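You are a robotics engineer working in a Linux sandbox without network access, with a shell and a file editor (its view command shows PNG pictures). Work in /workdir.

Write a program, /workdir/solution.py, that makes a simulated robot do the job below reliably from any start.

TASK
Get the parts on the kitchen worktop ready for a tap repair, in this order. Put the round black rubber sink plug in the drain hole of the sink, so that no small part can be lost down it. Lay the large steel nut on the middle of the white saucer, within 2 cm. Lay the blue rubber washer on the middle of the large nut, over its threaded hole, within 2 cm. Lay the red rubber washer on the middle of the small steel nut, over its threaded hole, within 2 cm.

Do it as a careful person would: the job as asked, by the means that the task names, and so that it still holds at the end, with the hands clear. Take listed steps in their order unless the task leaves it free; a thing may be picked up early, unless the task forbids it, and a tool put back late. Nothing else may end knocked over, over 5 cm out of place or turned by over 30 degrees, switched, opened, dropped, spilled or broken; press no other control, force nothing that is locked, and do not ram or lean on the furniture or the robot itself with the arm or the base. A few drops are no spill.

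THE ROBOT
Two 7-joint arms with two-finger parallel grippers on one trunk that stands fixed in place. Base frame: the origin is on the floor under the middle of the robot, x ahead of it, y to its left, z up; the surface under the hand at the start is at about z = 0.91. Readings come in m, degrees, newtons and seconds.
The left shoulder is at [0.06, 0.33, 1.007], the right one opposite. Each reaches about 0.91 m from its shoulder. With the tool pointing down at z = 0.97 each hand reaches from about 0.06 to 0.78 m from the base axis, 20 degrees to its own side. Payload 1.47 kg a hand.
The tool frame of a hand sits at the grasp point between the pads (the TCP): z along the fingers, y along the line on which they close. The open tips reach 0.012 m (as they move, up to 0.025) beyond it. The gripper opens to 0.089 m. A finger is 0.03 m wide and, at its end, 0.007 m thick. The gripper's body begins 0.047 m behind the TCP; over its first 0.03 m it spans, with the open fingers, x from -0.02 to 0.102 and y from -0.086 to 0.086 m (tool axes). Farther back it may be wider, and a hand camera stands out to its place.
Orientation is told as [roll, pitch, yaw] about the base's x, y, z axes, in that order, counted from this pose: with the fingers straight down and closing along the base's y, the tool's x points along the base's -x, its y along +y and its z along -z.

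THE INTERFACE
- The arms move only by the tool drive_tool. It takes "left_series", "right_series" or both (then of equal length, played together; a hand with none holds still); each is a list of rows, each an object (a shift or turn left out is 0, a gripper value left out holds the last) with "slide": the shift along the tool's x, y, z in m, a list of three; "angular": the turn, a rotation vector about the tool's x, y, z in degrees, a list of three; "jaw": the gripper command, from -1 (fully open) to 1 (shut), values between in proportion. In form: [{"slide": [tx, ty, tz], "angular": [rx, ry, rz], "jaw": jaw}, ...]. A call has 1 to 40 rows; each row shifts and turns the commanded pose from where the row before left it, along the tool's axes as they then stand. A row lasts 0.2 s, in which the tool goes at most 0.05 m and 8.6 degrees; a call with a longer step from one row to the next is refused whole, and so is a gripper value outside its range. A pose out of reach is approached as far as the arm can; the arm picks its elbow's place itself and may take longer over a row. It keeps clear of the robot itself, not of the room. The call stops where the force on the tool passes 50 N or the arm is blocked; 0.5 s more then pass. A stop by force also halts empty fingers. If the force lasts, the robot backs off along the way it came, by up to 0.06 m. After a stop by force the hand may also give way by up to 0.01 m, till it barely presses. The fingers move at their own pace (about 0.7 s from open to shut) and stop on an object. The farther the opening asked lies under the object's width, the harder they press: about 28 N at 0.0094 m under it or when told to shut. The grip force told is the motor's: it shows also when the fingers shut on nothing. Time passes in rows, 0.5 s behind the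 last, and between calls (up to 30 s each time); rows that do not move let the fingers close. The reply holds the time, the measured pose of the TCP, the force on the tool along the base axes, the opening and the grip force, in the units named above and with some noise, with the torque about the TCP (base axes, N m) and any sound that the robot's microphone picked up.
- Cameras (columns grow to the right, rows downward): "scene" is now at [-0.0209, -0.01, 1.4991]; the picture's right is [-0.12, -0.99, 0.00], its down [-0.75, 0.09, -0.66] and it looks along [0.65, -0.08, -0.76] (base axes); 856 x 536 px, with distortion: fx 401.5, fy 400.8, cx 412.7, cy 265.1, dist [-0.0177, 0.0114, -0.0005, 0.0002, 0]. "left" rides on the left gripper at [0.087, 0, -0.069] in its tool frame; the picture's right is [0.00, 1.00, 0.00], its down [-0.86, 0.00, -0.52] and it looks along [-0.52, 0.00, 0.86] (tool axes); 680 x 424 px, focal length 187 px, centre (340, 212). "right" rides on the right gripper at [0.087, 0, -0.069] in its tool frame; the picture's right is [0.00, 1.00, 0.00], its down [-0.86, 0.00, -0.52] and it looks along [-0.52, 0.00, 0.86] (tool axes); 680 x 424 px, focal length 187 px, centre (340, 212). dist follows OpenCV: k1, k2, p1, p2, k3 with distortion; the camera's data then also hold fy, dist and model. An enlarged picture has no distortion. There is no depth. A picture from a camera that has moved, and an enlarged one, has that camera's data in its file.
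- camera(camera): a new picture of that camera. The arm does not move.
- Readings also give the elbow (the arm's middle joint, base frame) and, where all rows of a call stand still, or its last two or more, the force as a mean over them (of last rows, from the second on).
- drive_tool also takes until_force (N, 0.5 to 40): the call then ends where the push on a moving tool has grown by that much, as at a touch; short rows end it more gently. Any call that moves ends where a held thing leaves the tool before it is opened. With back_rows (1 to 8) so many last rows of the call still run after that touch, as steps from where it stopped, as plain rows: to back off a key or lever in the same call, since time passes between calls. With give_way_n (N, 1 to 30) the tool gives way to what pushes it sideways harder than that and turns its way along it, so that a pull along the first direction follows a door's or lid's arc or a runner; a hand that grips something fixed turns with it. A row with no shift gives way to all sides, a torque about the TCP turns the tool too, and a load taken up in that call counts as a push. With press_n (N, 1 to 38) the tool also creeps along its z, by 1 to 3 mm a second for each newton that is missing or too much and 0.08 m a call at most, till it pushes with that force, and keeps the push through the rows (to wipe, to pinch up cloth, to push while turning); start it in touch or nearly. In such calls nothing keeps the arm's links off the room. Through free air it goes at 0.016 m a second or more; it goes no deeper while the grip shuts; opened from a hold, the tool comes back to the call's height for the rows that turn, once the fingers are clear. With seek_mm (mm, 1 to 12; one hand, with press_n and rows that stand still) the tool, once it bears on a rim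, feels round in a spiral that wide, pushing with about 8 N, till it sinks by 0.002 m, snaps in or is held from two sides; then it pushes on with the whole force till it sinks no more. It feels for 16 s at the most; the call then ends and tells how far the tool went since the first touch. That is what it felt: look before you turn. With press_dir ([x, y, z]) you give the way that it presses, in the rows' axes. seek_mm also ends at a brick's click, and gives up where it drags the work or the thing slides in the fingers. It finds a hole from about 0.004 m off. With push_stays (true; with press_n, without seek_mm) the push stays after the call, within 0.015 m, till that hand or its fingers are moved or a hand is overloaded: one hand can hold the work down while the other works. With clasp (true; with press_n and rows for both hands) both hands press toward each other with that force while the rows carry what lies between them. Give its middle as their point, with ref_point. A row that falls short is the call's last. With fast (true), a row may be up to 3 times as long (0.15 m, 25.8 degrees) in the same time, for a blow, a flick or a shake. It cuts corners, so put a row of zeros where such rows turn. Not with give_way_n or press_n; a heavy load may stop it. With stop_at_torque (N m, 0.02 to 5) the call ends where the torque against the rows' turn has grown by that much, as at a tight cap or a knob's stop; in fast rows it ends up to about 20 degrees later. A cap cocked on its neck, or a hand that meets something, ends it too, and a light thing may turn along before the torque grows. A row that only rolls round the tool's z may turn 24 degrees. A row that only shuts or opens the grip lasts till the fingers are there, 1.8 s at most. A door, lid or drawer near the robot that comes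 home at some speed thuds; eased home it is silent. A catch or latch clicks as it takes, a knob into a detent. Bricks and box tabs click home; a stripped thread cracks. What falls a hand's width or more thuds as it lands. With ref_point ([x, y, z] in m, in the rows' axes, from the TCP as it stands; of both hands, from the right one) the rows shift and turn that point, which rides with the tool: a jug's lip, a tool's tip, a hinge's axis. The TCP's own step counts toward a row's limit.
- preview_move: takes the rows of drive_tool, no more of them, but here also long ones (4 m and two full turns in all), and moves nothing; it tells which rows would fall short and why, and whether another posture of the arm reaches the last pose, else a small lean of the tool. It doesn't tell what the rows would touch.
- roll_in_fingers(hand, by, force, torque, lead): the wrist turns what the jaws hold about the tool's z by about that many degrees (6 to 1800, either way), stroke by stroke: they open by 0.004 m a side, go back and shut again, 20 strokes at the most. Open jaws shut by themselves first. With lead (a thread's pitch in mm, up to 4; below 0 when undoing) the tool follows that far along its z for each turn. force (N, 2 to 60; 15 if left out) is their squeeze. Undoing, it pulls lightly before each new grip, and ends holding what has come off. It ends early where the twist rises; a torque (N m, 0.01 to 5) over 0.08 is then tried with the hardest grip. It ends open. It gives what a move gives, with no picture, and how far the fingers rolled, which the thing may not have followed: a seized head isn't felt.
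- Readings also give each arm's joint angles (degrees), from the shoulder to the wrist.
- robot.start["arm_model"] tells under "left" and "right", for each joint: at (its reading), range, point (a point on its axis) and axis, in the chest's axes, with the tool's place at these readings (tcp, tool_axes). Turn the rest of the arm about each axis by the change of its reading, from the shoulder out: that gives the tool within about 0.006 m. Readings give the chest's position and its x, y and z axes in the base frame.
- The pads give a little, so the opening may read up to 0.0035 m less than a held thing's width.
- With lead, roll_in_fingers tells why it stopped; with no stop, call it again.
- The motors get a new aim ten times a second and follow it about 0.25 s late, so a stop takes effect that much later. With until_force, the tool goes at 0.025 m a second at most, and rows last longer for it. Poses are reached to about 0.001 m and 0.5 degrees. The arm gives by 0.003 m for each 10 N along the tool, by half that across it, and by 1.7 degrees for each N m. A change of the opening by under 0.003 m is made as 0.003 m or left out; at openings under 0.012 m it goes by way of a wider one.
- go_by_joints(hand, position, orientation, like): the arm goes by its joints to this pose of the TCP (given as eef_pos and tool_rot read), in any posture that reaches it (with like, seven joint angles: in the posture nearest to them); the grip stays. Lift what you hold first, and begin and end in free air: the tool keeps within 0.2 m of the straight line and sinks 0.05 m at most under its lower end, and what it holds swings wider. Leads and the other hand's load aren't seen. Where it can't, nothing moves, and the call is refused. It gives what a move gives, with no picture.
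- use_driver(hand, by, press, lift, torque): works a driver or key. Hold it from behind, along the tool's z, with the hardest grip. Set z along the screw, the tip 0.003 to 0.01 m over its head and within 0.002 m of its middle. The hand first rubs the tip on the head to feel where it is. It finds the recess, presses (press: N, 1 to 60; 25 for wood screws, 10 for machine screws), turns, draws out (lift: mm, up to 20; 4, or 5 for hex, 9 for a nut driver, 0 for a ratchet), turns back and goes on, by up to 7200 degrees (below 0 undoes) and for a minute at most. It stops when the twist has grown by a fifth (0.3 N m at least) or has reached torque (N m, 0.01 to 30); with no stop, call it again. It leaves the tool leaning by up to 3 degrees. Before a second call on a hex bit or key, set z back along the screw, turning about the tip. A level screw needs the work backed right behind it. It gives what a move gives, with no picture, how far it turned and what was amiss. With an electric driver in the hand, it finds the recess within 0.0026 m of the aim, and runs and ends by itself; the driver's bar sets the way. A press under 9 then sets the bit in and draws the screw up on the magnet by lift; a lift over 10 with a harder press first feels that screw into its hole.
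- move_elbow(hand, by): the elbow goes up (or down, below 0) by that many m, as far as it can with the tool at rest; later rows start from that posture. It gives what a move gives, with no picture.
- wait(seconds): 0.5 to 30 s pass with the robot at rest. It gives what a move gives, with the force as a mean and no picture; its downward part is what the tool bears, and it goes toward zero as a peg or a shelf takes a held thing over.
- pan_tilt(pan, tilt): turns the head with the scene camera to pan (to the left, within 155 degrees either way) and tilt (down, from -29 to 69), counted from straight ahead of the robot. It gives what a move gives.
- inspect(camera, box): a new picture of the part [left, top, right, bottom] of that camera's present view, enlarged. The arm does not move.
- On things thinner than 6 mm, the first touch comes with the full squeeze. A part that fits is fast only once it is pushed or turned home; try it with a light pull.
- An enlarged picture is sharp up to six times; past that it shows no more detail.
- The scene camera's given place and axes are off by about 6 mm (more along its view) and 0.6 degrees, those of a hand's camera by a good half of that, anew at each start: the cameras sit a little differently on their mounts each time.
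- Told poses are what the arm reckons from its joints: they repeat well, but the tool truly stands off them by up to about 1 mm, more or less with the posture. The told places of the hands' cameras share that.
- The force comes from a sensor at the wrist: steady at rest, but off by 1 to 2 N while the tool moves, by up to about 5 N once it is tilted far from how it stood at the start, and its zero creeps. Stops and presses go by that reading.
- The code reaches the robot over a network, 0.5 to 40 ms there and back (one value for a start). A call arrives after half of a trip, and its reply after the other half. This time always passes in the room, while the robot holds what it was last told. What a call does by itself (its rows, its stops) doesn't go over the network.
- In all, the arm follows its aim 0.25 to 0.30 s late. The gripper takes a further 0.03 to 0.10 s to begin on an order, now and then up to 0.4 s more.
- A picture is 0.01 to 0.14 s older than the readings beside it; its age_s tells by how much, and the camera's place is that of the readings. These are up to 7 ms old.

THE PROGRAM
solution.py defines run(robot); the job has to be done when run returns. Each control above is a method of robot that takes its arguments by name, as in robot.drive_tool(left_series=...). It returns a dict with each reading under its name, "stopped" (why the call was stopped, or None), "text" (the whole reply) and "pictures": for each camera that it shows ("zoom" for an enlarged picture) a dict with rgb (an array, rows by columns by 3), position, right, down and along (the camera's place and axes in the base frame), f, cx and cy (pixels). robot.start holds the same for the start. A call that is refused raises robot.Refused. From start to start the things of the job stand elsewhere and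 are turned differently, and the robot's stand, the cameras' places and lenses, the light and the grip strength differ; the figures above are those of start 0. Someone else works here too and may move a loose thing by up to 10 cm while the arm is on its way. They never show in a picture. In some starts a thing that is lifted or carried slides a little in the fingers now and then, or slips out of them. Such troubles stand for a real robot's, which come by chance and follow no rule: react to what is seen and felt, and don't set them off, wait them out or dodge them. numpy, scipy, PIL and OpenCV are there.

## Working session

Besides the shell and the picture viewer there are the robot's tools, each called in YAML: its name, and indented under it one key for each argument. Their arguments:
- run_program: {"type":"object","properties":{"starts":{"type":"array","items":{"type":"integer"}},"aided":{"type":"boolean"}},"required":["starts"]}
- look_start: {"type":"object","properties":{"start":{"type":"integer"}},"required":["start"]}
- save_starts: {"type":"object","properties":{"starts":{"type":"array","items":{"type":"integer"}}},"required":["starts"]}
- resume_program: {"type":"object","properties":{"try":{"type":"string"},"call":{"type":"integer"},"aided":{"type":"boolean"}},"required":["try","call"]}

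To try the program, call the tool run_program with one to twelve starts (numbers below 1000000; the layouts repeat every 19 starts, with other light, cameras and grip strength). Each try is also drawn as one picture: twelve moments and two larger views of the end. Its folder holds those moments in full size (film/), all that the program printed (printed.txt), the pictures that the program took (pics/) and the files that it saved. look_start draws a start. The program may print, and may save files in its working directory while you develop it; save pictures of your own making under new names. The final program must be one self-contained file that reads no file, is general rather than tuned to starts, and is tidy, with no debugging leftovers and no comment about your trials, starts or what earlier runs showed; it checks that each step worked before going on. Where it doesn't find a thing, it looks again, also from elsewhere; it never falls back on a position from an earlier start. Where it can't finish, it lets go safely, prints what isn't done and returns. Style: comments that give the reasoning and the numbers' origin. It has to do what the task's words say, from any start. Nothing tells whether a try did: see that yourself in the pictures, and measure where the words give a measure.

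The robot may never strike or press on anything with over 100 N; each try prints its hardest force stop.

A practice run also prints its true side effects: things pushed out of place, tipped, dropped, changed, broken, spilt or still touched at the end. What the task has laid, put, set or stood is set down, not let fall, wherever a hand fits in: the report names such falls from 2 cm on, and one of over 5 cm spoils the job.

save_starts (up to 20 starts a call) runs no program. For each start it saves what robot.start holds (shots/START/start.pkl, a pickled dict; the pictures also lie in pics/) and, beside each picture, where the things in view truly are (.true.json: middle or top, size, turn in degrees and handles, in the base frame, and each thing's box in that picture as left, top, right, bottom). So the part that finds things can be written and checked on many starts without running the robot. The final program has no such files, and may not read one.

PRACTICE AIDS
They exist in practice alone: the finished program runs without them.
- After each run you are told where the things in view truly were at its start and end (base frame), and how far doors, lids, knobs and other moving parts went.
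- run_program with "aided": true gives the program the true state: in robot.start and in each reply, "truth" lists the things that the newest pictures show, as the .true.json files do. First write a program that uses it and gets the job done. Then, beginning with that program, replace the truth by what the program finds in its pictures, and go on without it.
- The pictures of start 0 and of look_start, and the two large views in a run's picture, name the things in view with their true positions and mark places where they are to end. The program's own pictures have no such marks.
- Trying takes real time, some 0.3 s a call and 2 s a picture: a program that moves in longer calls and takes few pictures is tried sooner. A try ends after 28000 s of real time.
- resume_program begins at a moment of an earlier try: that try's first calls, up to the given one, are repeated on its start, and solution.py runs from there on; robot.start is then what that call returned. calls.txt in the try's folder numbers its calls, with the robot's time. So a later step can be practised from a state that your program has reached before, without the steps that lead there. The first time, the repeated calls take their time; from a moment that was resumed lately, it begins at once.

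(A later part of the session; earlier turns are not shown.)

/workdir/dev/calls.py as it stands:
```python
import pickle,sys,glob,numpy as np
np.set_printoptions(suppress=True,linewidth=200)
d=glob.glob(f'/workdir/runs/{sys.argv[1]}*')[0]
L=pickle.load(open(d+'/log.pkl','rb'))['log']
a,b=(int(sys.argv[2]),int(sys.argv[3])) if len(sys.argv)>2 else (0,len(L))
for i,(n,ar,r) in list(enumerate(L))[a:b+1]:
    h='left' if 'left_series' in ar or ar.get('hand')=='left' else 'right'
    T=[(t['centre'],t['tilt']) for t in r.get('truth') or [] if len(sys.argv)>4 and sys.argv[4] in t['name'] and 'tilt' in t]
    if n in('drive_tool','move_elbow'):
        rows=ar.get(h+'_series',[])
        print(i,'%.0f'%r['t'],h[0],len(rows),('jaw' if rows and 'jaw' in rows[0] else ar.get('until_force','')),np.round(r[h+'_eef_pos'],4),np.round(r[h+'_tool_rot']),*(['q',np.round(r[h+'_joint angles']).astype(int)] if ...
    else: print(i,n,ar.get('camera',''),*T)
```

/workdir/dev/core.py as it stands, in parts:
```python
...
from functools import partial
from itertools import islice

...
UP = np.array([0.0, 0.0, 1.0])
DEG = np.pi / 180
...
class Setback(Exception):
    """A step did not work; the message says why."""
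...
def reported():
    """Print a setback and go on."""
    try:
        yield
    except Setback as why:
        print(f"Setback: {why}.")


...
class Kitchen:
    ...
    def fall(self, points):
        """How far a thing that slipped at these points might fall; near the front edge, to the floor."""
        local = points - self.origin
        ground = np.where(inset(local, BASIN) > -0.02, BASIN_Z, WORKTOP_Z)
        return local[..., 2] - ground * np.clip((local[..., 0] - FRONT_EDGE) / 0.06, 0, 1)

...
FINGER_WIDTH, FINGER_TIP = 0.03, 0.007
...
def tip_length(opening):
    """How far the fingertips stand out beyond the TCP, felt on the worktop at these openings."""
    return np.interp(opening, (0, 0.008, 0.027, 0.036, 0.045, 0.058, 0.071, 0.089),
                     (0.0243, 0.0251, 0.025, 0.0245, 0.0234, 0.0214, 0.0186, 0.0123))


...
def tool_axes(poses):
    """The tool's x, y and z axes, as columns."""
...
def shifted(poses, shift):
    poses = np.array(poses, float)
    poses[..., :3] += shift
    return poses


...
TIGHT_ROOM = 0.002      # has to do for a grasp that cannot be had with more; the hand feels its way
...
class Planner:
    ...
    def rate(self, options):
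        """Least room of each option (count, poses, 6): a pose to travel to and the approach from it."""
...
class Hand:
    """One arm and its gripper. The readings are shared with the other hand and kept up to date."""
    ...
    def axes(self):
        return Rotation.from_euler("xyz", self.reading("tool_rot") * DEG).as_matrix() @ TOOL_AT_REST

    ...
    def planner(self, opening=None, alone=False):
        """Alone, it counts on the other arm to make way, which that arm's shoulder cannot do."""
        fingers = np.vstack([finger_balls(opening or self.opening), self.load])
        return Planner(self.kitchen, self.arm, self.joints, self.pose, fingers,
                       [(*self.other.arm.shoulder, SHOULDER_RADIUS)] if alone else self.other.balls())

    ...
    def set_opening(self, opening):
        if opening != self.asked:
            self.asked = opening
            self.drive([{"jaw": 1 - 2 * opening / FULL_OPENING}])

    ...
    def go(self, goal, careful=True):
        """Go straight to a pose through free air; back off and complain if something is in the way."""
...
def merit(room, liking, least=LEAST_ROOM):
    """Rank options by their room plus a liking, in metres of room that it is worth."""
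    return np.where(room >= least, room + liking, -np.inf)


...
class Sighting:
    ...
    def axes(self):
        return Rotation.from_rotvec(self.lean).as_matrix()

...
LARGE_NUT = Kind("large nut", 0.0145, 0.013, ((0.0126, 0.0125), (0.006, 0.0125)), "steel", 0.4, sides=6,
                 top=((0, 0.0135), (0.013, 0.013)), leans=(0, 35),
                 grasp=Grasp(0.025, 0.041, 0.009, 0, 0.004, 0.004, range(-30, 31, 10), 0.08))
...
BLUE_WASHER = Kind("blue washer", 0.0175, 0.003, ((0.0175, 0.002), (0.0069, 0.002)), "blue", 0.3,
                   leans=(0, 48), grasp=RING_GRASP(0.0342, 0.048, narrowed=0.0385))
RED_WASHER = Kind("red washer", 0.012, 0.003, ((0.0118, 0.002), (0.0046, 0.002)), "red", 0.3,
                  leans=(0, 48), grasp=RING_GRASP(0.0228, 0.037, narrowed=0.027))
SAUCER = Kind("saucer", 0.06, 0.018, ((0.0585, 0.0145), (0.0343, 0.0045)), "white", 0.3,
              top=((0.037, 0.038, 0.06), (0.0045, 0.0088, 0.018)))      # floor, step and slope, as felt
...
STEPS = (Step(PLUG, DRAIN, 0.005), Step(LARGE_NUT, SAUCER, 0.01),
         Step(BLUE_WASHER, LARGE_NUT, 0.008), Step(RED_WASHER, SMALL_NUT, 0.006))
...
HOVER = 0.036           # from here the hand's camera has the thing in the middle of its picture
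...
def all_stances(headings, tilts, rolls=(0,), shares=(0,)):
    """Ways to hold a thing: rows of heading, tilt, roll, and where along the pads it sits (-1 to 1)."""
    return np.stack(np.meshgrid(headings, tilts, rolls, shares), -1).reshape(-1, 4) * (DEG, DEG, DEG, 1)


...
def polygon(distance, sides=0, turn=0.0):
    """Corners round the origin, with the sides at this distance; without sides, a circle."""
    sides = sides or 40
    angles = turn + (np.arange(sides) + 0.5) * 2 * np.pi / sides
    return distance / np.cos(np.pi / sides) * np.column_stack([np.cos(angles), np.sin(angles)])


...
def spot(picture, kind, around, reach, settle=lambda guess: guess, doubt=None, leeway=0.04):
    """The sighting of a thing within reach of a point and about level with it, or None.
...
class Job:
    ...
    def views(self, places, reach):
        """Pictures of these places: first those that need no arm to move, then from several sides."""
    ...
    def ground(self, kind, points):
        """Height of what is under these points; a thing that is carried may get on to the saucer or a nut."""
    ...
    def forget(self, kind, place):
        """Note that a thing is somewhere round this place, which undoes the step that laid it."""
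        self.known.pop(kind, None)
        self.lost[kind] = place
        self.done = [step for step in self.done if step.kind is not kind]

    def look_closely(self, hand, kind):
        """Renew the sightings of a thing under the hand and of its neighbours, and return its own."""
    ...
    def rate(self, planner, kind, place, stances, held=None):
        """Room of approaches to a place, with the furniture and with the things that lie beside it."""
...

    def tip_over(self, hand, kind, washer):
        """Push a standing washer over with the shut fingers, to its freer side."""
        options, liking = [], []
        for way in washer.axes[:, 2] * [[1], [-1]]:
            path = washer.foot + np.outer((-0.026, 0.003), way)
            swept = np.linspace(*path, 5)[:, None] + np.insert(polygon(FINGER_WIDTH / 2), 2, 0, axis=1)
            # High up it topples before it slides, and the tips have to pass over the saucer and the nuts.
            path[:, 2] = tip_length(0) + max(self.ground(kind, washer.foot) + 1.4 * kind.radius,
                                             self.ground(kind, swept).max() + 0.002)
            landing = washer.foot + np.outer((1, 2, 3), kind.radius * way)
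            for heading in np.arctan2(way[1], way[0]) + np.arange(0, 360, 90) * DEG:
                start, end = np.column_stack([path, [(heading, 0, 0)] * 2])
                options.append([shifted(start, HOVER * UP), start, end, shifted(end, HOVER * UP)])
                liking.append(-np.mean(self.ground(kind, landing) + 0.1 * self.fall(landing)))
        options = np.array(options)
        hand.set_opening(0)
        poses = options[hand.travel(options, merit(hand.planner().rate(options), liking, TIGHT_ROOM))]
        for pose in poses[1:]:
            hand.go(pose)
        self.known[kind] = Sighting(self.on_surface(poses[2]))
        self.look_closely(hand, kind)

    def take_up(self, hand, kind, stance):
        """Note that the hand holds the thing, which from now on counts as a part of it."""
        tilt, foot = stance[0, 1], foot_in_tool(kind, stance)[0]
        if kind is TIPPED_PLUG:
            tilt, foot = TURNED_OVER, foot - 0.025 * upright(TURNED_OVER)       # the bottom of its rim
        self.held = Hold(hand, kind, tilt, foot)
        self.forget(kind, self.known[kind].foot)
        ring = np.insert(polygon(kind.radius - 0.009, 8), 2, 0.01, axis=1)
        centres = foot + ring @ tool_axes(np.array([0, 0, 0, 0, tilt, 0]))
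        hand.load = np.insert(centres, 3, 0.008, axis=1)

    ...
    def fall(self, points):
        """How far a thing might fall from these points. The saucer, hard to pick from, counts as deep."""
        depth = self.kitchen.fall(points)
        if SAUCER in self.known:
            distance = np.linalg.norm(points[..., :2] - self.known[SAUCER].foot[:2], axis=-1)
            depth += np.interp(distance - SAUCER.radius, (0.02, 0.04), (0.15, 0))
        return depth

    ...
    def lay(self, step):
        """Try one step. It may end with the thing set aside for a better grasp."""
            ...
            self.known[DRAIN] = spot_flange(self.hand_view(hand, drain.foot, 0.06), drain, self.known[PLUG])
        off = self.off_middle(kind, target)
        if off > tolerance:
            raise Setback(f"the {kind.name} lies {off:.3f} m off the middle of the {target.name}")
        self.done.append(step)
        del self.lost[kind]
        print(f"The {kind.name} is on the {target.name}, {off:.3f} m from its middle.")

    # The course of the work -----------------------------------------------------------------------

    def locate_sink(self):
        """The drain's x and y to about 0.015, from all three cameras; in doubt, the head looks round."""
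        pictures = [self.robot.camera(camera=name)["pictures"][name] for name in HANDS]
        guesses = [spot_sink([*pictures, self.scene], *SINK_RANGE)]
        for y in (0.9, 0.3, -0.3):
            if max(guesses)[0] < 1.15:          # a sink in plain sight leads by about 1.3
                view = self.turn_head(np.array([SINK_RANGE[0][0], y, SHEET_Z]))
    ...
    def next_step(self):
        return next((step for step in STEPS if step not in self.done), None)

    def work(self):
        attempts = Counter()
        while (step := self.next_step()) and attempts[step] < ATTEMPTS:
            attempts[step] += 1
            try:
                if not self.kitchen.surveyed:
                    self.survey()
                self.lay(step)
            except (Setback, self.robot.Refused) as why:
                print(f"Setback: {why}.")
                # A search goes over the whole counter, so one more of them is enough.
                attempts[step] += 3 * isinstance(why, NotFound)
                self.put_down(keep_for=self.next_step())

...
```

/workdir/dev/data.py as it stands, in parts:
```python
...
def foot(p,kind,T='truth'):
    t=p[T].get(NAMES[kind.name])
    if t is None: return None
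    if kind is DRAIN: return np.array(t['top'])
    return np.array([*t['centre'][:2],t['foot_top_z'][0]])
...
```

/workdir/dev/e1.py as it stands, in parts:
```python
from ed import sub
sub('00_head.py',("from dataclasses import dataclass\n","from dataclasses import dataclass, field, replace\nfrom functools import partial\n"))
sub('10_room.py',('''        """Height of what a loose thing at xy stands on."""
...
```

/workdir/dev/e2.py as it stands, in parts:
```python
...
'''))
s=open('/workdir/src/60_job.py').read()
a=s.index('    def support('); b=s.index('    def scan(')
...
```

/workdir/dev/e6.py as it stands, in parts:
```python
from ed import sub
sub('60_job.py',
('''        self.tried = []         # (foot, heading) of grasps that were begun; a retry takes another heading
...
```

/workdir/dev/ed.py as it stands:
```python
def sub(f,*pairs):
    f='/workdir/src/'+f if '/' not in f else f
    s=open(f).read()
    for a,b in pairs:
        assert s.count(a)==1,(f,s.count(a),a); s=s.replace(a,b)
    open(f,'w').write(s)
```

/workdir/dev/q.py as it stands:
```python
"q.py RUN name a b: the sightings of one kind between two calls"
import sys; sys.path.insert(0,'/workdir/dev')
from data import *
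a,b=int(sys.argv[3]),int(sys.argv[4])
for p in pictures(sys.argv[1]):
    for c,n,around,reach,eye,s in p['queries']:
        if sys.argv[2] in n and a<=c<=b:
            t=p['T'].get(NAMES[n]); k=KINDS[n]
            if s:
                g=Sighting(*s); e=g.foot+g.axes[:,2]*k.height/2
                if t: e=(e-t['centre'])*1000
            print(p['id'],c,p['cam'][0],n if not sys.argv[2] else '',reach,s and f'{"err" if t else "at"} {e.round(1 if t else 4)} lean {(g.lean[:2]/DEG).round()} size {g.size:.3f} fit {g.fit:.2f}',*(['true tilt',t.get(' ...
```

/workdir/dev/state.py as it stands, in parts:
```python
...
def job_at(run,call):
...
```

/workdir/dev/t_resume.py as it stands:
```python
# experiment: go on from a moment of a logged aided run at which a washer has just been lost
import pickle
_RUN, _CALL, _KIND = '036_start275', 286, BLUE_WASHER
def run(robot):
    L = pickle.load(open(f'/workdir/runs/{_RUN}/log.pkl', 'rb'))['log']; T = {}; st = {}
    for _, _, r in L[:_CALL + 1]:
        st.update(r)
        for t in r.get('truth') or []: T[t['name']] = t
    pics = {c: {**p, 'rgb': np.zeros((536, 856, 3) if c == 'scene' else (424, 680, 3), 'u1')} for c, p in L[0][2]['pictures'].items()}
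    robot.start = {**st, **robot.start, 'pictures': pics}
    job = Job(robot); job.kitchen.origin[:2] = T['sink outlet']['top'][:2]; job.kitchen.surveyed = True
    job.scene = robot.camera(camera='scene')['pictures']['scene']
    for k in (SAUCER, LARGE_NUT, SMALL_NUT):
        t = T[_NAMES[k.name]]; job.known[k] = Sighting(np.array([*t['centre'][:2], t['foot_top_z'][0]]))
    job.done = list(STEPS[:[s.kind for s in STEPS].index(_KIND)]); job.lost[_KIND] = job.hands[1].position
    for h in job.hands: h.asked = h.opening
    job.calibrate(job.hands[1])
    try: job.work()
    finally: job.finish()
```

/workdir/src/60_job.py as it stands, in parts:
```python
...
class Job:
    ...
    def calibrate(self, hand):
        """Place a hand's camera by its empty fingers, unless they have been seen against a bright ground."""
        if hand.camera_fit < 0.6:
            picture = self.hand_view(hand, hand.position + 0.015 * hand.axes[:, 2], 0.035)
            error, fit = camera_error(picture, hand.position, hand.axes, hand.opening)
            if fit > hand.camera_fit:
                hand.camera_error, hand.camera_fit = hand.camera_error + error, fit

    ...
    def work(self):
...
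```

run_program:
  starts: [275,276,280]
  aided: true

```text
start 275: the program ran to its end; ended at 861 s after 568 calls; force stops 0; side effects: none; picture: runs/038_start275/film.png
truly, at the start (base frame, m): sink plug middle [0.559, -0.168, 0.925], turned -106.0 degrees; sink outlet top [0.525, 0.295, 0.767], turned -90.0 degrees; m sixteen nut middle [0.255, -0.561, 0.916], turned -64.0 degrees; saucer middle [0.305, -0.3, 0.919], turned -179.0 degrees; trap washer middle [0.273, -0.387, 0.911], turned -84.0 degrees; hose washer middle [0.294, -0.674, 0.911], turned -159.0 degrees; m ten nut middle [0.471, -0.625, 0.914], turned -111.0 degrees; key tag middle [0.32, -0.576, 0.911], turned 0.0 degrees; sponge middle [0.582, 0.55, 0.926]; tea towel middle [0.021, 0.565, 1.019], its own corners [[0.029, 0.598, 0.643], [0.017, 0.54, 0.647], [-0.019, 0.55, 1.242], [0.023, 0.599, 1.228]], 4% lying open; washing-up liquid bottle middle [0.715, 0.55, 1.04], turned -48.0 degrees; kettle middle [0.666, -0.714, 1.03], turned -78.0 degrees; kettle cord middle [0.747, -0.316, 0.945]; kettle switch middle [0.58, -0.757, 0.948], turned to 0.0 degrees (shut 0.0, open 14.0)
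truly, at the end (base frame, m): sink plug middle [0.559, -0.168, 0.925], turned -106.0 degrees; sink outlet top [0.525, 0.295, 0.767], turned -90.0 degrees; m sixteen nut middle [0.304, -0.3, 0.921], turned -38.0 degrees; saucer middle [0.305, -0.3, 0.919], turned -179.0 degrees; trap washer middle [0.302, -0.3, 0.929], turned 49.0 degrees; hose washer middle [0.526, -0.631, 0.921], turned -131.0 degrees; m ten nut middle [0.471, -0.625, 0.914], turned -111.0 degrees; key tag middle [0.32, -0.576, 0.911], turned 0.0 degrees; dishwasher start key middle [0.248, -0.365, 0.815], slid to -0.0 (shut 0.0, open 0.003); sponge middle [0.582, 0.55, 0.926]; tea towel middle [0.021, 0.565, 1.019], its own corners [[0.029, 0.598, 0.643], [0.017, 0.54, 0.647], [-0.019, 0.55, 1.242], [0.023, 0.599, 1.228]], 4% lying open; washing-up liquid bottle middle [0.715, 0.55, 1.04], turned -48.0 degrees; bottle cap middle [0.715, 0.55, 1.165], turned -48.0 degrees; cutlery drawer middle [0.448, -0.79, 0.797], slid to 0.0 (shut 0.0, open 0.42); kettle switch middle [0.58, -0.757, 0.948], turned to 0.0 degrees (shut 0.0, open 14.0)
truly, parts that move: kettle switch turns from 0 (shut) to 14 (open) degrees: 0 at the start, 0 to 0 on the way, 0 at the end; cutlery drawer slides from 0 (shut) to 420 (open) mm: 0 at the start, 0 to 0 on the way, 0 at the end; tap lever turns from 0 (shut) to 28 (open) degrees: -0 at the start, -0 to -0 on the way, -0 at the end; dishwasher power key slides from 0 (shut) to 3 (open) mm: -0 at the start, -0 to -0 on the way, -0 at the end; portion drawer slides from 0 (shut) to 420 (open) mm: 0 at the start, 0 to 0 on the way, 0 at the end; kettle lid turns from 0 (shut) to 82 (open) degrees: -0 at the start, -0 to -0 on the way, -0 at the end; dishwasher door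 turns from 0 (shut) to 89 (open) degrees: 0 at the start, 0 to 0 on the way, 0 at the end; dishwasher start key slides from 0 (shut) to 3 (open) mm: -0 at the start, -0 to -0 on the way, -0 at the end
 true [ 0.526 -0.631  0.921] 90
   -> 210 [ 0.526 -0.631  0.921] 90
Setback: no clear way for the right hand.
  TIP 227 [ 0.526 -0.631  0.91 ] [ 0.71 -0.71 -0.  ] true [ 0.526 -0.631  0.921] 90
   -> 227 [ 0.526 -0.631  0.921] 90
Setback: no clear way for the right hand.
  TIP 255 [ 0.525 -0.631  0.91 ] [ 0.71 -0.71 -0.  ] true [ 0.526 -0.631  0.921] 90
   -> 255 [ 0.526 -0.631  0.921] 90
Setback: no clear way for the right hand.
  TIP 287 [ 0.525 -0.631  0.91 ] [ 0.71 -0.71 -0.  ] true [ 0.526 -0.631  0.921] 90
   -> 287 [ 0.526 -0.631  0.921] 90
Setback: no clear way for the right hand.
Setback: the red washer was not found.
Setback: the red washer is not where it was seen.
  TIP 334 [ 0.526 -0.631  0.91 ] [ 0.63 -0.77 -0.  ] true [ 0.526 -0.631  0.921] 90
   -> 335 [ 0.526 -0.631  0.921] 90
Setback: no clear way for the right hand.
  TIP 339 [ 0.525 -0.631  0.91 ] [ 0.71 -0.71 -0.  ] true [ 0.526 -0.631  0.921] 90
   -> 339 [ 0.526 -0.631  0.921] 90
Setback: no clear way for the right hand.
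  TIP 356 [ 0.526 -0.631  0.91 ] [ 0.71 -0.71 -0.  ] true [ 0.526 -0.631  0.921] 90
   -> 356 [ 0.526 -0.631  0.921] 90
Setback: no clear way for the right hand.
  TIP 384 [ 0.526 -0.631  0.91 ] [ 0.71 -0.71 -0.  ] true [ 0.526 -0.631  0.921] 90
   -> 384 [ 0.526 -0.631  0.921] 90
Setback: no clear way for the right hand.
  TIP 412 [ 0.526 -0.631  0.91 ] [ 0.71 -0.71 -0.  ] true [ 0.526 -0.631  0.921] 90
   -> 412 [ 0.526 -0.631  0.921] 90
Setback: no clear way for the right hand.
Setback: the red washer was not found.
Setback: the red washer is not where it was seen.
  TIP 459 [ 0.526 -0.63   0.91 ] [ 0.71 -0.71 -0.  ] true [ 0.526 -0.631  0.921] 90
   -> 460 [ 0.526 -0.631  0.921] 90
Setback: no clear way for the right hand.
  TIP 464 [ 0.526 -0.63   0.91 ] [ 0.71 -0.71 -0.  ] true [ 0.526 -0.631  0.921] 90
   -> 464 [ 0.526 -0.631  0.921] 90
Setback: no clear way for the right hand.
  TIP 481 [ 0.526 -0.63   0.91 ] [ 0.71 -0.71 -0.  ] true [ 0.526 -0.631  0.921] 90
   -> 481 [ 0.526 -0.631  0.921] 90
Setback: no clear way for the right hand.
  TIP 509 [ 0.526 -0.63   0.91 ] [ 0.71 -0.71 -0.  ] true [ 0.526 -0.631  0.921] 90
   -> 509 [ 0.526 -0.631  0.921] 90
Setback: no clear way for the right hand.
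  TIP 539 [ 0.525 -0.63   0.91 ] [ 0.71 -0.71 -0.  ] true [ 0.526 -0.631  0.921] 90
   -> 539 [ 0.526 -0.631  0.921] 90
Setback: no clear way for the right hand.
Setback: the red washer was not found.
Not done: the red washer is not on the small nut.
cpu 126 wall 914

start 276: the program ran to its end; ended at 664 s after 380 calls; force stops 0; side effects: none; picture: runs/038_start276/film.png
truly, at the start (base frame, m): sink plug middle [0.656, -0.083, 0.925], turned 63.0 degrees; sink outlet top [0.525, 0.345, 0.767], turned -90.0 degrees; m sixteen nut middle [0.501, -0.205, 0.916], turned -156.0 degrees; saucer middle [0.54, -0.328, 0.919], turned 154.0 degrees; trap washer middle [0.44, -0.286, 0.911], turned -86.0 degrees; hose washer middle [0.318, -0.239, 0.911], turned 130.0 degrees; m ten nut middle [0.514, -0.519, 0.914], turned 35.0 degrees; tap lever middle [0.623, 0.026, 1.064], turned to -0.0 degrees (shut 0.0, open 28.0); dish cloth middle [0.608, 0.105, 0.997], its own corners [[0.633, 0.07, 0.944], [0.598, 0.156, 0.957], [0.579, 0.151, 0.958], [0.611, 0.064, 0.945]], 20% lying open; dishwasher start key middle [0.248, -0.315, 0.815], slid to -0.0 (shut 0.0, open 0.003); key tag middle [0.32, -0.56, 0.911], turned 0.0 degrees; kettle plug middle [0.829, -0.078, 1.075], turned -90.0 degrees
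truly, at the end (base frame, m): sink plug middle [0.656, -0.083, 0.925], turned 63.0 degrees; sink outlet top [0.525, 0.345, 0.767], turned -90.0 degrees; m sixteen nut middle [0.539, -0.319, 0.921], turned -147.0 degrees; saucer middle [0.54, -0.32, 0.919], turned 157.0 degrees; trap washer middle [0.539, -0.32, 0.929], turned 103.0 degrees; hose washer middle [0.514, -0.518, 0.919], turned -170.0 degrees; m ten nut middle [0.514, -0.519, 0.914], turned 35.0 degrees; key tag middle [0.32, -0.56, 0.911], turned 0.0 degrees; tea towel middle [0.021, 0.615, 1.019], its own corners [[0.029, 0.648, 0.643], [0.017, 0.59, 0.647], [-0.019, 0.6, 1.242], [0.023, 0.649, 1.228]], 4% lying open; dishwasher start key middle [0.248, -0.315, 0.815], slid to -0.0 (shut 0.0, open 0.003); dishwasher rinse key middle [0.248, -0.226, 0.835], slid to -0.0 (shut 0.0, open 0.003); checked hand towel middle [-0.108, 0.621, 1.023], its own corners [[-0.215, 0.61, 0.655], [-0.053, 0.595, 0.656], [-0.126, 0.571, 1.222], [-0.098, 0.649, 1.219]], 5% lying open; sponge middle [0.582, 0.6, 0.926]; kettle switch middle [0.58, -0.707, 0.948], turned to 0.0 degrees (shut 0.0, open 14.0)
truly, parts that move: tap lever turns from 0 (shut) to 28 (open) degrees: -0 at the start, -0 to -0 on the way, -0 at the end; dishwasher start key slides from 0 (shut) to 3 (open) mm: -0 at the start, -0 to -0 on the way, -0 at the end; cutlery drawer slides from 0 (shut) to 420 (open) mm: 0 at the start, 0 to 0 on the way, 0 at the end; kettle switch turns from 0 (shut) to 14 (open) degrees: 0 at the start, 0 to 0 on the way, 0 at the end; kettle lid turns from 0 (shut) to 82 (open) degrees: -0 at the start, -0 to -0 on the way, -0 at the end; dishwasher rinse key slides from 0 (shut) to 3 (open) mm: -0 at the start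, -0 to -0 on the way, -0 at the end; dishwasher quick key slides from 0 (shut) to 3 (open) mm: -0 at the start, -0 to -0 on the way, -0 at the end; dishwasher eco key slides from 0 (shut) to 3 (open) mm: -0 at the start, -0 to -0 on the way, -0 at the end
The large nut is on the saucer, 0.001 m from its middle.
STOOD 97 blue washer free [ 0.436 -0.237  0.927] tilt 90 head 48
Setback: dropped.
  TIP 100 [ 0.435 -0.237  0.91 ] [ 0.71  0.71 -0.  ] true [ 0.436 -0.237  0.927] 90
   -> 106 [ 0.45  -0.224  0.911] 0
Setback: it slipped out of the fingers.
STOOD 140 blue washer by saucer [ 0.48  -0.415  0.927] tilt 90 head 276
Setback: dropped.
  TIP 145 [ 0.477 -0.417  0.91 ] [ 0.2  -0.98 -0.  ] true [ 0.48  -0.415  0.927] 90
   -> 150 [ 0.483 -0.435  0.911] 0
STOOD 172 blue washer by saucer [ 0.6   -0.429  0.911] tilt 0 head 330
Setback: dropped.
The blue washer is on the large nut, 0.000 m from its middle.
STOOD 218 red washer by nut [ 0.527 -0.478  0.921] tilt 90 head 318
Setback: dropped.
Setback: the red washer is not where it was seen.
  TIP 264 [ 0.523 -0.478  0.91 ] [ 0.71 -0.71 -0.  ] true [ 0.527 -0.478  0.921] 90
   -> 270 [ 0.536 -0.488  0.911] 0
STOOD 293 red washer by saucer [ 0.633 -0.313  0.921] tilt 90 head 342
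Setback: dropped.
  TIP 296 [ 0.63  -0.314  0.91 ] [ 0.96 -0.27 -0.  ] true [ 0.633 -0.313  0.921] 90
   -> 302 [ 0.646 -0.316  0.911] 0
Setback: it slipped out of the fingers.
STOOD 344 red washer front [ 0.249 -0.542  0.921] tilt 90 head 234
Setback: dropped.
  TIP 349 [ 0.246 -0.542  0.91 ] [0.57 0.82 0.  ] true [ 0.249 -0.542  0.921] 90
   -> 355 [ 0.257 -0.531  0.911] 0
The red washer is on the small nut, 0.001 m from its middle.
cpu 101 wall 694

start 280: the program ran to its end; ended at 483 s after 295 calls; force stops 0; side effects: none; picture: runs/038_start280/film.png
truly, at the start (base frame, m): sink plug middle [0.511, -0.094, 0.925], turned 31.0 degrees; sink outlet top [0.525, 0.345, 0.767], turned -90.0 degrees; m sixteen nut middle [0.276, -0.333, 0.916], turned -53.0 degrees; saucer middle [0.53, -0.371, 0.919], turned 63.0 degrees; trap washer middle [0.38, -0.26, 0.911], turned -66.0 degrees; hose washer middle [0.279, -0.296, 0.911], turned 77.0 degrees; m ten nut middle [0.524, -0.216, 0.914], turned -62.0 degrees; tap lever middle [0.623, 0.026, 1.064], turned to -0.0 degrees (shut 0.0, open 28.0); dish cloth middle [0.608, 0.105, 0.997], its own corners [[0.633, 0.07, 0.944], [0.598, 0.156, 0.957], [0.579, 0.151, 0.958], [0.611, 0.064, 0.945]], 20% lying open; key tag middle [0.32, -0.439, 0.911], turned 0.0 degrees; dishwasher start key middle [0.248, -0.315, 0.815], slid to -0.0 (shut 0.0, open 0.003); kettle plug middle [0.829, -0.078, 1.075], turned -90.0 degrees
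truly, at the end (base frame, m): sink plug middle [0.511, -0.094, 0.925], turned 31.0 degrees; sink outlet top [0.525, 0.345, 0.767], turned -90.0 degrees; m sixteen nut middle [0.508, -0.38, 0.921], turned -134.0 degrees; saucer middle [0.526, -0.371, 0.919], turned 64.0 degrees; trap washer middle [0.501, -0.383, 0.929], turned 157.0 degrees; hose washer middle [0.524, -0.216, 0.919], turned -97.0 degrees; m ten nut middle [0.524, -0.216, 0.914], turned -62.0 degrees; key tag middle [0.32, -0.439, 0.911], turned 0.0 degrees; tea towel middle [0.021, 0.615, 1.019], its own corners [[0.029, 0.648, 0.643], [0.017, 0.59, 0.647], [-0.019, 0.6, 1.242], [0.023, 0.649, 1.228]], 4% lying open; dishwasher start key middle [0.248, -0.315, 0.815], slid to -0.0 (shut 0.0, open 0.003); checked hand towel middle [-0.108, 0.621, 1.023], its own corners [[-0.215, 0.61, 0.655], [-0.053, 0.595, 0.656], [-0.126, 0.571, 1.222], [-0.098, 0.649, 1.219]], 5% lying open; sponge middle [0.582, 0.6, 0.926]
truly, parts that move: tap lever turns from 0 (shut) to 28 (open) degrees: -0 at the start, -0 to -0 on the way, -0 at the end; dishwasher start key slides from 0 (shut) to 3 (open) mm: -0 at the start, -0 to -0 on the way, -0 at the end; kettle switch turns from 0 (shut) to 14 (open) degrees: 0 at the start, 0 to 0 on the way, 0 at the end; cutlery drawer slides from 0 (shut) to 420 (open) mm: 0 at the start, 0 to 0 on the way, 0 at the end; dishwasher door turns from 0 (shut) to 89 (open) degrees: 0 at the start, 0 to 0 on the way, 0 at the end; portion drawer slides from 0 (shut) to 420 (open) mm: 0 at the start, 0 to 0 on the way, 0 at the end; kettle lid turns from 0 (shut) to 82 (open) degrees: -0 at the start, -0 to -0 on the way, -0 at the end; dishwasher rinse key slides from 0 (shut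) to 3 (open) mm: -0 at the start, -0 to -0 on the way, -0 at the end
The large nut is on the saucer, 0.000 m from its middle.
STOOD 71 blue washer free [ 0.489 -0.279  0.927] tilt 90 head 24
Setback: dropped.
  TIP 76 [ 0.488 -0.279  0.91 ] [0.95 0.32 0.  ] true [ 0.489 -0.279  0.927] 90
   -> 82 [ 0.472 -0.287  0.911] 180
STOOD 104 blue washer by saucer [ 0.46  -0.399  0.927] tilt 90 head 24
Setback: dropped.
  TIP 107 [ 0.458 -0.399  0.91 ] [ 0.91  0.41 -0.  ] true [ 0.46  -0.399  0.927] 90
   -> 113 [ 0.442 -0.407  0.911] 0
STOOD 134 blue washer by saucer [ 0.642 -0.364  0.911] tilt 0 head 342
Setback: dropped.
The blue washer is on the large nut, 0.003 m from its middle.
STOOD 180 red washer by nut [ 0.543 -0.181  0.911] tilt 180 head 48
Setback: dropped.
STOOD 202 red washer by saucer [ 0.46  -0.379  0.921] tilt 90 head 24
Setback: dropped.
  TIP 228 [ 0.458 -0.379  0.91 ] [0.92 0.38 0.  ] true [ 0.46  -0.379  0.921] 90
   -> 234 [ 0.448 -0.385  0.911] 0
STOOD 256 red washer by nut [ 0.544 -0.264  0.921] tilt 90 head 18
Setback: dropped.
  TIP 261 [ 0.542 -0.263  0.91 ] [ 0.93  0.37 -0.  ] true [ 0.544 -0.264  0.921] 90
   -> 267 [ 0.556 -0.259  0.911] 0
no stance
The red washer is on the small nut, 0.000 m from its middle.
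cpu 73 wall 501
```

```bash
cd /workdir/dev; export OMP_NUM_THREADS=1; python3 calls.py 038_start280 196 236 sixteen | cut -c1-165; python3 q.py 038_start280 "" 202 228 | cut -c1-140
```

```text
196 347 r 4 10 [ 0.4306 -0.3808  0.9516] [  -0.   58. -156.] w 0.0227 G 12.9 F [0.6 0.4 0.2]  ([0.525, -0.373, 0.921], 0)
197 349 r 7 2.5 [ 0.4307 -0.3807  0.9367] [  -0.   58. -156.] w 0.0227 G 11.8 F [0.5 0.8 1.2]  the force on the tool changed by as much as  ([0.525, -0.373, 0.921], 
198 350 r 1 jaw [ 0.4307 -0.3808  0.9367] [  -0.   58. -156.] w 0.0372 G 0.0 F [1.1 0.5 0.3]  ([0.525, -0.373, 0.921], 0)
199 wait  ([0.525, -0.373, 0.921], 0)
200 354 r 6 10 [ 0.4304 -0.3804  0.9865] [  -0.   58. -156.] w 0.0372 G 0.1 F [ 1.   0.4 -0.1]  ([0.525, -0.373, 0.921], 0)
201 camera right ([0.525, -0.373, 0.921], 0)
202 inspect right ([0.525, -0.373, 0.921], 0)
203 pan_tilt  ([0.525, -0.373, 0.921], 0)
204 camera scene ([0.525, -0.373, 0.921], 0)
205 inspect scene ([0.525, -0.373, 0.921], 0)
206 inspect right ([0.525, -0.373, 0.921], 0)
207 inspect scene ([0.525, -0.373, 0.921], 0)
208 inspect scene ([0.525, -0.373, 0.921], 0)
209 inspect scene ([0.525, -0.373, 0.921], 0)
210 pan_tilt  ([0.525, -0.373, 0.921], 0)
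211 camera scene ([0.525, -0.373, 0.921], 0)
212 inspect scene ([0.525, -0.373, 0.921], 0)
213 inspect scene ([0.525, -0.373, 0.921], 0)
214 inspect scene ([0.525, -0.373, 0.921], 0)
215 pan_tilt  ([0.525, -0.373, 0.921], 0)
216 camera scene ([0.525, -0.373, 0.921], 0)
217 inspect scene ([0.525, -0.373, 0.921], 0)
218 pan_tilt  ([0.525, -0.373, 0.921], 0)
219 camera scene ([0.525, -0.373, 0.921], 0)
220 inspect scene ([0.525, -0.373, 0.921], 0)
221 pan_tilt  ([0.525, -0.373, 0.921], 0)
222 camera scene ([0.525, -0.373, 0.921], 0)
223 inspect scene ([0.525, -0.373, 0.921], 0)
224 371 r 24 10 [ 0.3816 -0.3804  1.0584] [  0.   0. 180.] w 0.0372 G 0.0 F [-0.1  0.2 -0.3]  ([0.525, -0.373, 0.921], 0)
225 inspect right ([0.525, -0.373, 0.921], 0)
226 372 r 4  [ 0.349  -0.3785  1.1099] [ -0.  20. 180.] w 0.0372 G 0.1 F [ 0.6  0.1 -0.4]  ([0.525, -0.373, 0.921], 0)
227 inspect right ([0.525, -0.373, 0.921], 0)
228 375 r 1 jaw [ 0.3492 -0.3786  1.11  ] [ -0.  20. 180.] w 0.0 G 21.3 F [ 0.5  0.2 -0.4]  ([0.525, -0.373, 0.921], 0)
229 379 r 16  [ 0.4827 -0.368   0.9899] [ -0.   0. -67.] w 0.0 G 21.6 F [-0.4  0.3 -0.4]  ([0.525, -0.373, 0.921], 0)
230 381 r 4 10 [ 0.4817 -0.3682  0.953 ] [ -0.   0. -67.] w 0.0 G 21.0 F [-0.3  0.3 -0.2]  ([0.525, -0.373, 0.921], 0)
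231 382 r 3 10 [ 0.4552 -0.3798  0.954 ] [  0.   0. -67.] w 0.0 G 21.0 F [-0.3  0.2 -0.3]  ([0.525, -0.373, 0.921], 0)
232 384 r 4 10 [ 0.4549 -0.3799  0.9899] [  0.  -0. -67.] w 0.0 G 20.6 F [-0.3  0.  -0.4]  ([0.525, -0.373, 0.921], 0)
233 inspect right ([0.525, -0.373, 0.921], 0)
234 387 r 1 jaw [ 0.4549 -0.3799  0.9899] [  0.  -0. -67.] w 0.0367 G 0.0 F [-0.2  0.  -0.3]  ([0.525, -0.373, 0.921], 0)
235 389 r 8  [ 0.4572 -0.367   0.9754] [   0.  -32. -120.] w 0.0367 G 0.0 F [-0.2 -0.4 -0.9]  ([0.525, -0.373, 0.921], 0)
236 inspect right ([0.525, -0.373, 0.921], 0)
038_280/235 202 r red washer 0.17 None true tilt 90
038_280/238 205 s red washer 0.17 None true tilt 90
038_280/239 206 r red washer 0.17 None true tilt 90
038_280/240 207 s red washer 0.17 None true tilt 90
038_280/241 208 s red washer 0.17 None true tilt 90
038_280/242 209 s red washer 0.17 None true tilt 90
038_280/245 212 s red washer 0.17 None true tilt 90
038_280/246 213 s red washer 0.17 None true tilt 90
038_280/247 214 s red washer 0.17 None true tilt 90
038_280/250 217 s red washer 0.17 None true tilt 90
038_280/253 220 s red washer 0.17 None true tilt 90
038_280/256 223 s red washer 0.17 None true tilt 90
038_280/258 225 r red washer 0.17 None true tilt 90
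038_280/260 227 r red washer 0.04 None true tilt 90
```

```bash
cd /workdir/dev; export OMP_NUM_THREADS=1; python3 calls.py 038_start280 236 295 sixteen | cut -c1-175 | sed 's/the force on the tool changed by as much as/touch/' | awk '{k=$(NF-3)$(NF-2); if (k!=p) {print prev; print $0}; p=k; prev=$0}'; tail -8 ../runs/038_start280/verb.txt
```

```text
236 inspect right ([0.525, -0.373, 0.921], 0)
239 inspect right ([0.525, -0.373, 0.921], 0)
240 396 r 4 10 [ 0.4473 -0.3852  0.9472] [   0.  -32. -120.] w 0.0367 G 0.1 F [-0.7 -0.5  0.3]  ([0.513, -0.377, 0.929], 20)
240 396 r 4 10 [ 0.4473 -0.3852  0.9472] [   0.  -32. -120.] w 0.0367 G 0.1 F [-0.7 -0.5  0.3]  ([0.513, -0.377, 0.929], 20)
241 397 r 5 2.5 [ 0.4474 -0.3851  0.9423] [   0.  -32. -120.] w 0.0367 G 0.0 F [-1.5 -0.9  0.4]  touch  ([0.499, -0.386, 0.924], 28)
241 397 r 5 2.5 [ 0.4474 -0.3851  0.9423] [   0.  -32. -120.] w 0.0367 G 0.0 F [-1.5 -0.9  0.4]  touch  ([0.499, -0.386, 0.924], 28)
242 398 r 1 jaw [ 0.4473 -0.385   0.9422] [   0.  -32. -120.] w 0.0267 G 0.0 F [-0.4 -0.6 -0.9]  ([0.508, -0.38, 0.921], 0)
  #236 r [-0.067 -0.714  0.975] [ 60. -32.  -0.] m -0.005
  #250 r [-0.041 -0.616  0.965] [18. 58. -0.] m 0.013
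  #260 r [-0.091 -0.608  1.111] [ 0. 20.  0.] m 0.077
  #263 r [-0.007 -0.619  0.987] [22.  0.  0.] m -0.875
  #268 r [-0.305 -0.867  1.02 ] [0. 0. 0.] m 0.041
  #273 l [ 0.031 -0.586  0.975] [ 90. -32.  -0.] m -0.009
  #284 l [ 0.001 -0.567  0.983] [102. -32.  -0.] m 0.028
  #295 l [-0.305  0.093  1.1  ] [0. 0. 0.] m 0.039
```

```bash
cd /workdir/dev; export OMP_NUM_THREADS=1; cat > /tmp/e.py <<'E'
from ed import sub
s=open('/workdir/src/60_job.py').read()
a=s.index('    def tip_over'); b=s.index('    def take_up')
sub('60_job.py',(s[a:b],'''    def tip_over(self, hand, kind, washer):
        """Push a standing washer over with the shut fingers, to its freer side."""
        axis = washer.axes[:, 2]
        stances = all_stances(np.arctan2(axis[1], axis[0]) / DEG + np.arange(0, 360, 90), (-15, 0, 15, 30))
        options, liking = [], []
        for way, (heading, tilt, _, _) in product((axis, -axis), stances):
            tips = washer.foot + np.outer((-0.026, 0.003), way)
            swept = np.linspace(*tips, 5)[:, None] + np.insert(polygon(FINGER_WIDTH / 2), 2, 0, axis=1)
            # Pushed high up, it topples before it slides; the tips have to pass over saucer and nuts.
            tips[:, 2] = max(self.ground(kind, washer.foot) + 1.4 * kind.radius,
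                             self.ground(kind, swept).max() + 0.002 + FINGER_WIDTH / 2 * abs(np.sin(tilt)))
            poses = np.column_stack([tips, [(heading, tilt, 0)] * 2])
            start, end = shifted(poses, -tip_length(0) * tool_axes(poses)[..., 2])
            options.append([shifted(start, HOVER * UP), start, end, shifted(end, HOVER * UP)])
            landing = washer.foot + np.outer((1, 2, 3), kind.radius * way)
            liking.append(-np.mean(self.ground(kind, landing) + 0.1 * self.fall(landing)) - 0.02 * abs(tilt))
        options = np.array(options)
        hand.set_opening(0)
        for pose in options[hand.travel(options, merit(hand.planner().rate(options), liking, TIGHT_ROOM)), 1:]:
            hand.go(pose)
        self.known[kind] = Sighting(washer.foot)
        self.look_closely(hand, kind)

'''),
('''    # The course of the work ---''','''    def review(self):
        """Look at the saucer once more, as the later work may have shifted what was laid on it."""
        kinds = SAUCER, BLUE_WASHER
        saucer, washer = (self.known[kind].foot for kind in kinds)
        for picture, _ in self.views([saucer], 0.08):
            seen = [spot(picture, kind, self.known[kind].foot, 0.04) for kind in kinds]
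            # A camera's error is the same for both, so the one is measured from the other.
            if all(seen) and np.linalg.norm(seen[1].foot - seen[0].foot - (washer - saucer)) < 0.005:
                return
        self.forget(BLUE_WASHER, washer)
        raise Setback("the things on the saucer have shifted")

    # The course of the work ---'''),
('''                self.lay(step)
''','''                self.lay(step)
                if not self.next_step():
                    self.review()
'''))
sub('00_head.py',('import islice','import islice, product'))
E
PYTHONPATH=. python3 /tmp/e.py; python3 build.py; awk 'length>110{print FILENAME": "FNR}' ../src/*.py
cat > /tmp/tipgrid.py <<'E'
import sys; sys.path.insert(0,'/workdir/dev')
from state import *
import core
j,T=job_at('038_start275',227)
class Done(Exception): pass
def travel(self,options,merits,fall=None):
    i=np.argmax(merits); raise Done((np.isfinite(merits).sum(), options[i,1,3:5]/DEG, np.round(self.planner().rate(options[[i]]),3)))
core.Hand.travel=travel; core.Hand.set_opening=lambda s,o:None
h=j.hands[1]
for xy in [(.526,-.631),(.54,-.64),(.52,-.7),(.258,-.362),(.25,-.33),(.6,-.1),(.3,-.7)]:
    out=[]
    for a in (0,45,90,135):
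        w=Sighting(np.array([*xy,.91]),lean=90*DEG*np.array([np.cos(a*DEG),np.sin(a*DEG),0]))
        try: j.tip_over(h,RED_WASHER,w)
        except Done as e: n,p,r=e.args[0]; out.append((int(n),p.round().tolist(),float(r[0])))
    print(xy,out)
E
python3 /tmp/tipgrid.py
```

```text
../src/60_job.py: 407
(0.526, -0.631) [(9, [180.0, -15.0], 0.025), (5, [135.0, -15.0], 0.021), (7, [180.0, -15.0], 0.024), (8, [45.0, 30.0], 0.026)]
(0.54, -0.64) [(3, [180.0, -15.0], 0.009), (2, [135.0, -15.0], 0.008), (2, [180.0, -15.0], 0.007), (2, [135.0, -15.0], 0.009)]
(0.52, -0.7) [(6, [180.0, -15.0], 0.022), (9, [225.0, -15.0], 0.022), (1, [180.0, -15.0], 0.019), (6, [225.0, -15.0], 0.022)]
(0.258, -0.362) [(11, [90.0, 0.0], 0.028), (10, [45.0, -15.0], 0.031), (11, [90.0, 30.0], 0.019), (11, [45.0, -15.0], 0.027)]
(0.25, -0.33) [(10, [90.0, 0.0], 0.02), (10, [45.0, -15.0], 0.027), (5, [90.0, 0.0], 0.017), (8, [45.0, -15.0], 0.024)]
(0.6, -0.1) [(7, [-90.0, -15.0], 0.03), (9, [-45.0, -15.0], 0.023), (12, [-0.0, 0.0], 0.009), (6, [315.0, -15.0], 0.018)]
(0.3, -0.7) [(32, [-90.0, 0.0], 0.035), (28, [-45.0, 0.0], 0.035), (32, [-0.0, 0.0], 0.035), (28, [45.0, 0.0], 0.035)]
```

```bash
cd /workdir/dev; export OMP_NUM_THREADS=1; cat > /tmp/e.py <<'E'
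from ed import sub
s=open('/workdir/src/60_job.py').read()
a=s.index('    def review'); b=s.index('    # The course of the work')
sub('60_job.py',(s[a:b],'''    def review(self):
        """Look at the saucer once more, as the later work may have shifted what was laid on it."""
        for picture, _ in self.views([self.known[SAUCER].foot], 0.08):
            saucer, nut, washer = (spot(picture, kind, self.known[kind].foot, 0.04)
                                   for kind in (SAUCER, LARGE_NUT, BLUE_WASHER))
            # A washer that had slid off the nut would lie at least 0.019 from the middle.
            if saucer and washer and np.linalg.norm(washer.foot[:2] - saucer.foot[:2]) < 0.015:
                return
        if nut or washer:                       # a nut that does not show is under the washer
            self.known[LARGE_NUT].foot[:2] = (nut or washer).foot[:2]
        self.forget(BLUE_WASHER, self.known[BLUE_WASHER].foot)
        raise Setback("the things on the saucer have shifted")

'''),
('''        stances = all_stances(np.arctan2(axis[1], axis[0]) / DEG + np.arange(0, 360, 90), (-15, 0, 15, 30))
''','''        headings = np.arctan2(axis[1], axis[0]) + np.arange(0, 360, 90) * DEG
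'''),
('''way, (heading, tilt, _, _) in product((axis, -axis), stances):''','''way, heading, tilt in product((axis, -axis), headings, np.arange(-24, 37, 12) * DEG):'''),
('''        for pose in options[hand.travel(options, merit(hand.planner().rate(options), liking, TIGHT_ROOM)), 1:]:
''','''        best = hand.travel(options, merit(hand.planner().rate(options), liking, TIGHT_ROOM))
        for pose in options[best, 1:]:
'''))
E
PYTHONPATH=. python3 /tmp/e.py; python3 build.py; awk 'length>110{print FILENAME": "FNR}' ../src/*.py; python3 /tmp/tipgrid.py | cut -c1-140
python3 calls.py 038_start280 288 296 sixteen | cut -c1-120
python3 - <<'E'
s=open('/workdir/dev/t_resume.py').read()
s=s.replace("'036_start275', 286, BLUE_WASHER","'038_start280', 293, BLUE_WASHER")
s=s.replace("    try: job.work()","""    job.known[LARGE_NUT] = Sighting(np.array([.525, -.373, .9145])); job.known[BLUE_WASHER] = Sighting(np.array([.525, -.373, .9275]))
    job.done = list(STEPS); job.lost.clear(); job.calibrate(job.hands[0])
    with reported(): job.review()
    try: job.work()""")
open('/workdir/dev/t_review.py','w').write(s)
E
cd ..; python3 dev/build.py t_review log check verb
```

```text
(0.526, -0.631) [(14, [180.0, -24.0], 0.035), (10, [135.0, -24.0], 0.025), (11, [180.0, -24.0], 0.035), (12, [45.0, 36.0], 0.03)]
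(0.54, -0.64) [(8, [180.0, -24.0], 0.026), (6, [135.0, -24.0], 0.024), (6, [180.0, -24.0], 0.024), (7, [135.0, -24.0], 0.021)]
(0.52, -0.7) [(7, [180.0, -24.0], 0.035), (13, [225.0, -24.0], 0.034), (6, [180.0, -24.0], 0.035), (9, [225.0, -24.0], 0.035)]
(0.258, -0.362) [(18, [90.0, 0.0], 0.028), (15, [45.0, -12.0], 0.03), (17, [-0.0, -24.0], 0.03), (17, [315.0, -24.0], 0.032)]
(0.25, -0.33) [(17, [0.0, -24.0], 0.032), (15, [45.0, -24.0], 0.03), (10, [-0.0, -24.0], 0.02), (14, [45.0, -24.0], 0.028)]
(0.6, -0.1) [(12, [-90.0, -24.0], 0.035), (15, [-45.0, -24.0], 0.031), (19, [90.0, 36.0], 0.028), (11, [45.0, 36.0], 0.027)]
(0.3, -0.7) [(47, [-90.0, 0.0], 0.035), (40, [-45.0, 0.0], 0.035), (47, [-0.0, 0.0], 0.035), (41, [45.0, 0.0], 0.035)]
288 468 l 2 10 [ 0.5245 -0.2178  0.9637] [  0. -32. -78.] w 0.0225 G 10.1 F [-1.9  1.1 -0.1]  ([0.508, -0.38, 0.921], 0)
289 471 l 8 2.5 [ 0.5247 -0.2179  0.9476] [  0. -32. -78.] w 0.0225 G 10.5 F [-1.3  0.5 -0.1]  the force on the tool cha
290 472 l 1 jaw [ 0.5247 -0.2179  0.9474] [  0. -32. -78.] w 0.0365 G 0.0 F [-1.4  0.2 -0.8]  ([0.508, -0.38, 0.921], 0)
291 473 l 2 10 [ 0.5246 -0.218   0.9643] [  0. -32. -78.] w 0.0365 G 0.1 F [-1.6  0.8 -0.1]  ([0.508, -0.38, 0.921], 0)
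292 474 l 3 10 [ 0.5205 -0.1992  0.9824] [  0. -32. -78.] w 0.0365 G 0.1 F [-1.3  0.8 -0.6]  ([0.508, -0.38, 0.921], 0)
293 inspect left ([0.508, -0.38, 0.921], 0)
294 482 l 29  [0.2196 0.4399 1.1009] [  0.   0. 180.] w 0.0365 G 0.0 F [0.1 0.3 0.4]  ([0.508, -0.38, 0.921], 0)
295 483 l 0  [0.2199 0.4393 1.1009] [   0.   -0. -180.] w 0.0365 G 0.0 F [0.5 0.3 0.7]  ([0.508, -0.38, 0.921], 0)
```

resume_program:
  try: "038_start280"
  call: 293
  aided: true

```text
start 280: the program ran to its end; ended at 1362 s after 383 calls; force stops 0; side effects: none; picture: runs/039_start280/film.png
truly, at the start (base frame, m): sink plug middle [0.511, -0.094, 0.925], turned 31.0 degrees; sink outlet top [0.525, 0.345, 0.767], turned -90.0 degrees; m sixteen nut middle [0.276, -0.333, 0.916], turned -53.0 degrees; saucer middle [0.53, -0.371, 0.919], turned 63.0 degrees; trap washer middle [0.38, -0.26, 0.911], turned -66.0 degrees; hose washer middle [0.279, -0.296, 0.911], turned 77.0 degrees; m ten nut middle [0.524, -0.216, 0.914], turned -62.0 degrees; tap lever middle [0.623, 0.026, 1.064], turned to -0.0 degrees (shut 0.0, open 28.0); dish cloth middle [0.608, 0.105, 0.997], its own corners [[0.633, 0.07, 0.944], [0.598, 0.156, 0.957], [0.579, 0.151, 0.958], [0.611, 0.064, 0.945]], 20% lying open; key tag middle [0.32, -0.439, 0.911], turned 0.0 degrees; dishwasher start key middle [0.248, -0.315, 0.815], slid to -0.0 (shut 0.0, open 0.003); kettle plug middle [0.829, -0.078, 1.075], turned -90.0 degrees
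truly, at the end (base frame, m): sink plug middle [0.511, -0.094, 0.925], turned 31.0 degrees; sink outlet top [0.525, 0.345, 0.767], turned -90.0 degrees; m sixteen nut middle [0.519, -0.372, 0.921], turned -127.0 degrees; saucer middle [0.526, -0.371, 0.919], turned 64.0 degrees; trap washer middle [0.507, -0.38, 0.928], turned 163.0 degrees; hose washer middle [0.524, -0.216, 0.919], turned -97.0 degrees; m ten nut middle [0.524, -0.216, 0.914], turned -62.0 degrees; key tag middle [0.32, -0.439, 0.911], turned 0.0 degrees; tea towel middle [0.021, 0.615, 1.019], its own corners [[0.029, 0.648, 0.643], [0.017, 0.59, 0.647], [-0.019, 0.6, 1.242], [0.023, 0.649, 1.228]], 4% lying open; sponge middle [0.582, 0.6, 0.926]; dishwasher start key middle [0.248, -0.315, 0.815], slid to -0.0 (shut 0.0, open 0.003); checked hand towel middle [-0.108, 0.621, 1.023], its own corners [[-0.215, 0.61, 0.655], [-0.053, 0.595, 0.656], [-0.126, 0.571, 1.222], [-0.098, 0.649, 1.219]], 5% lying open; washing-up liquid bottle middle [0.715, 0.6, 1.04], turned -48.0 degrees
truly, parts that move: tap lever turns from 0 (shut) to 28 (open) degrees: -0 at the start, -0 to -0 on the way, -0 at the end; dishwasher start key slides from 0 (shut) to 3 (open) mm: -0 at the start, -0 to -0 on the way, -0 at the end; kettle switch turns from 0 (shut) to 14 (open) degrees: 0 at the start, 0 to 0 on the way, 0 at the end; cutlery drawer slides from 0 (shut) to 420 (open) mm: 0 at the start, 0 to 0 on the way, 0 at the end; dishwasher door turns from 0 (shut) to 89 (open) degrees: 0 at the start, 0 to 0 on the way, 0 at the end; portion drawer slides from 0 (shut) to 420 (open) mm: 0 at the start, 0 to 0 on the way, 0 at the end; kettle lid turns from 0 (shut) to 82 (open) degrees: -0 at the start,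 -0 to -0 on the way, -0 at the end; dishwasher rinse key slides from 0 (shut) to 3 (open) mm: -0 at the start, -0 to -0 on the way, -0 at the end
Setback: the things on the saucer have shifted.
Setback: the large nut is not where it was seen.
Setback: the large nut is not where it was seen.
Setback: the fingers missed the large nut.
Setback: the fingers missed the large nut.
Setback: the large nut is not where it was seen.
Setback: the large nut is not where it was seen.
Setback: the large nut was not found.
Setback: the fingers missed the large nut.
Not done: the large nut is not on the saucer.
Not done: the blue washer is not on the large nut.
cpu 322 wall 999
```

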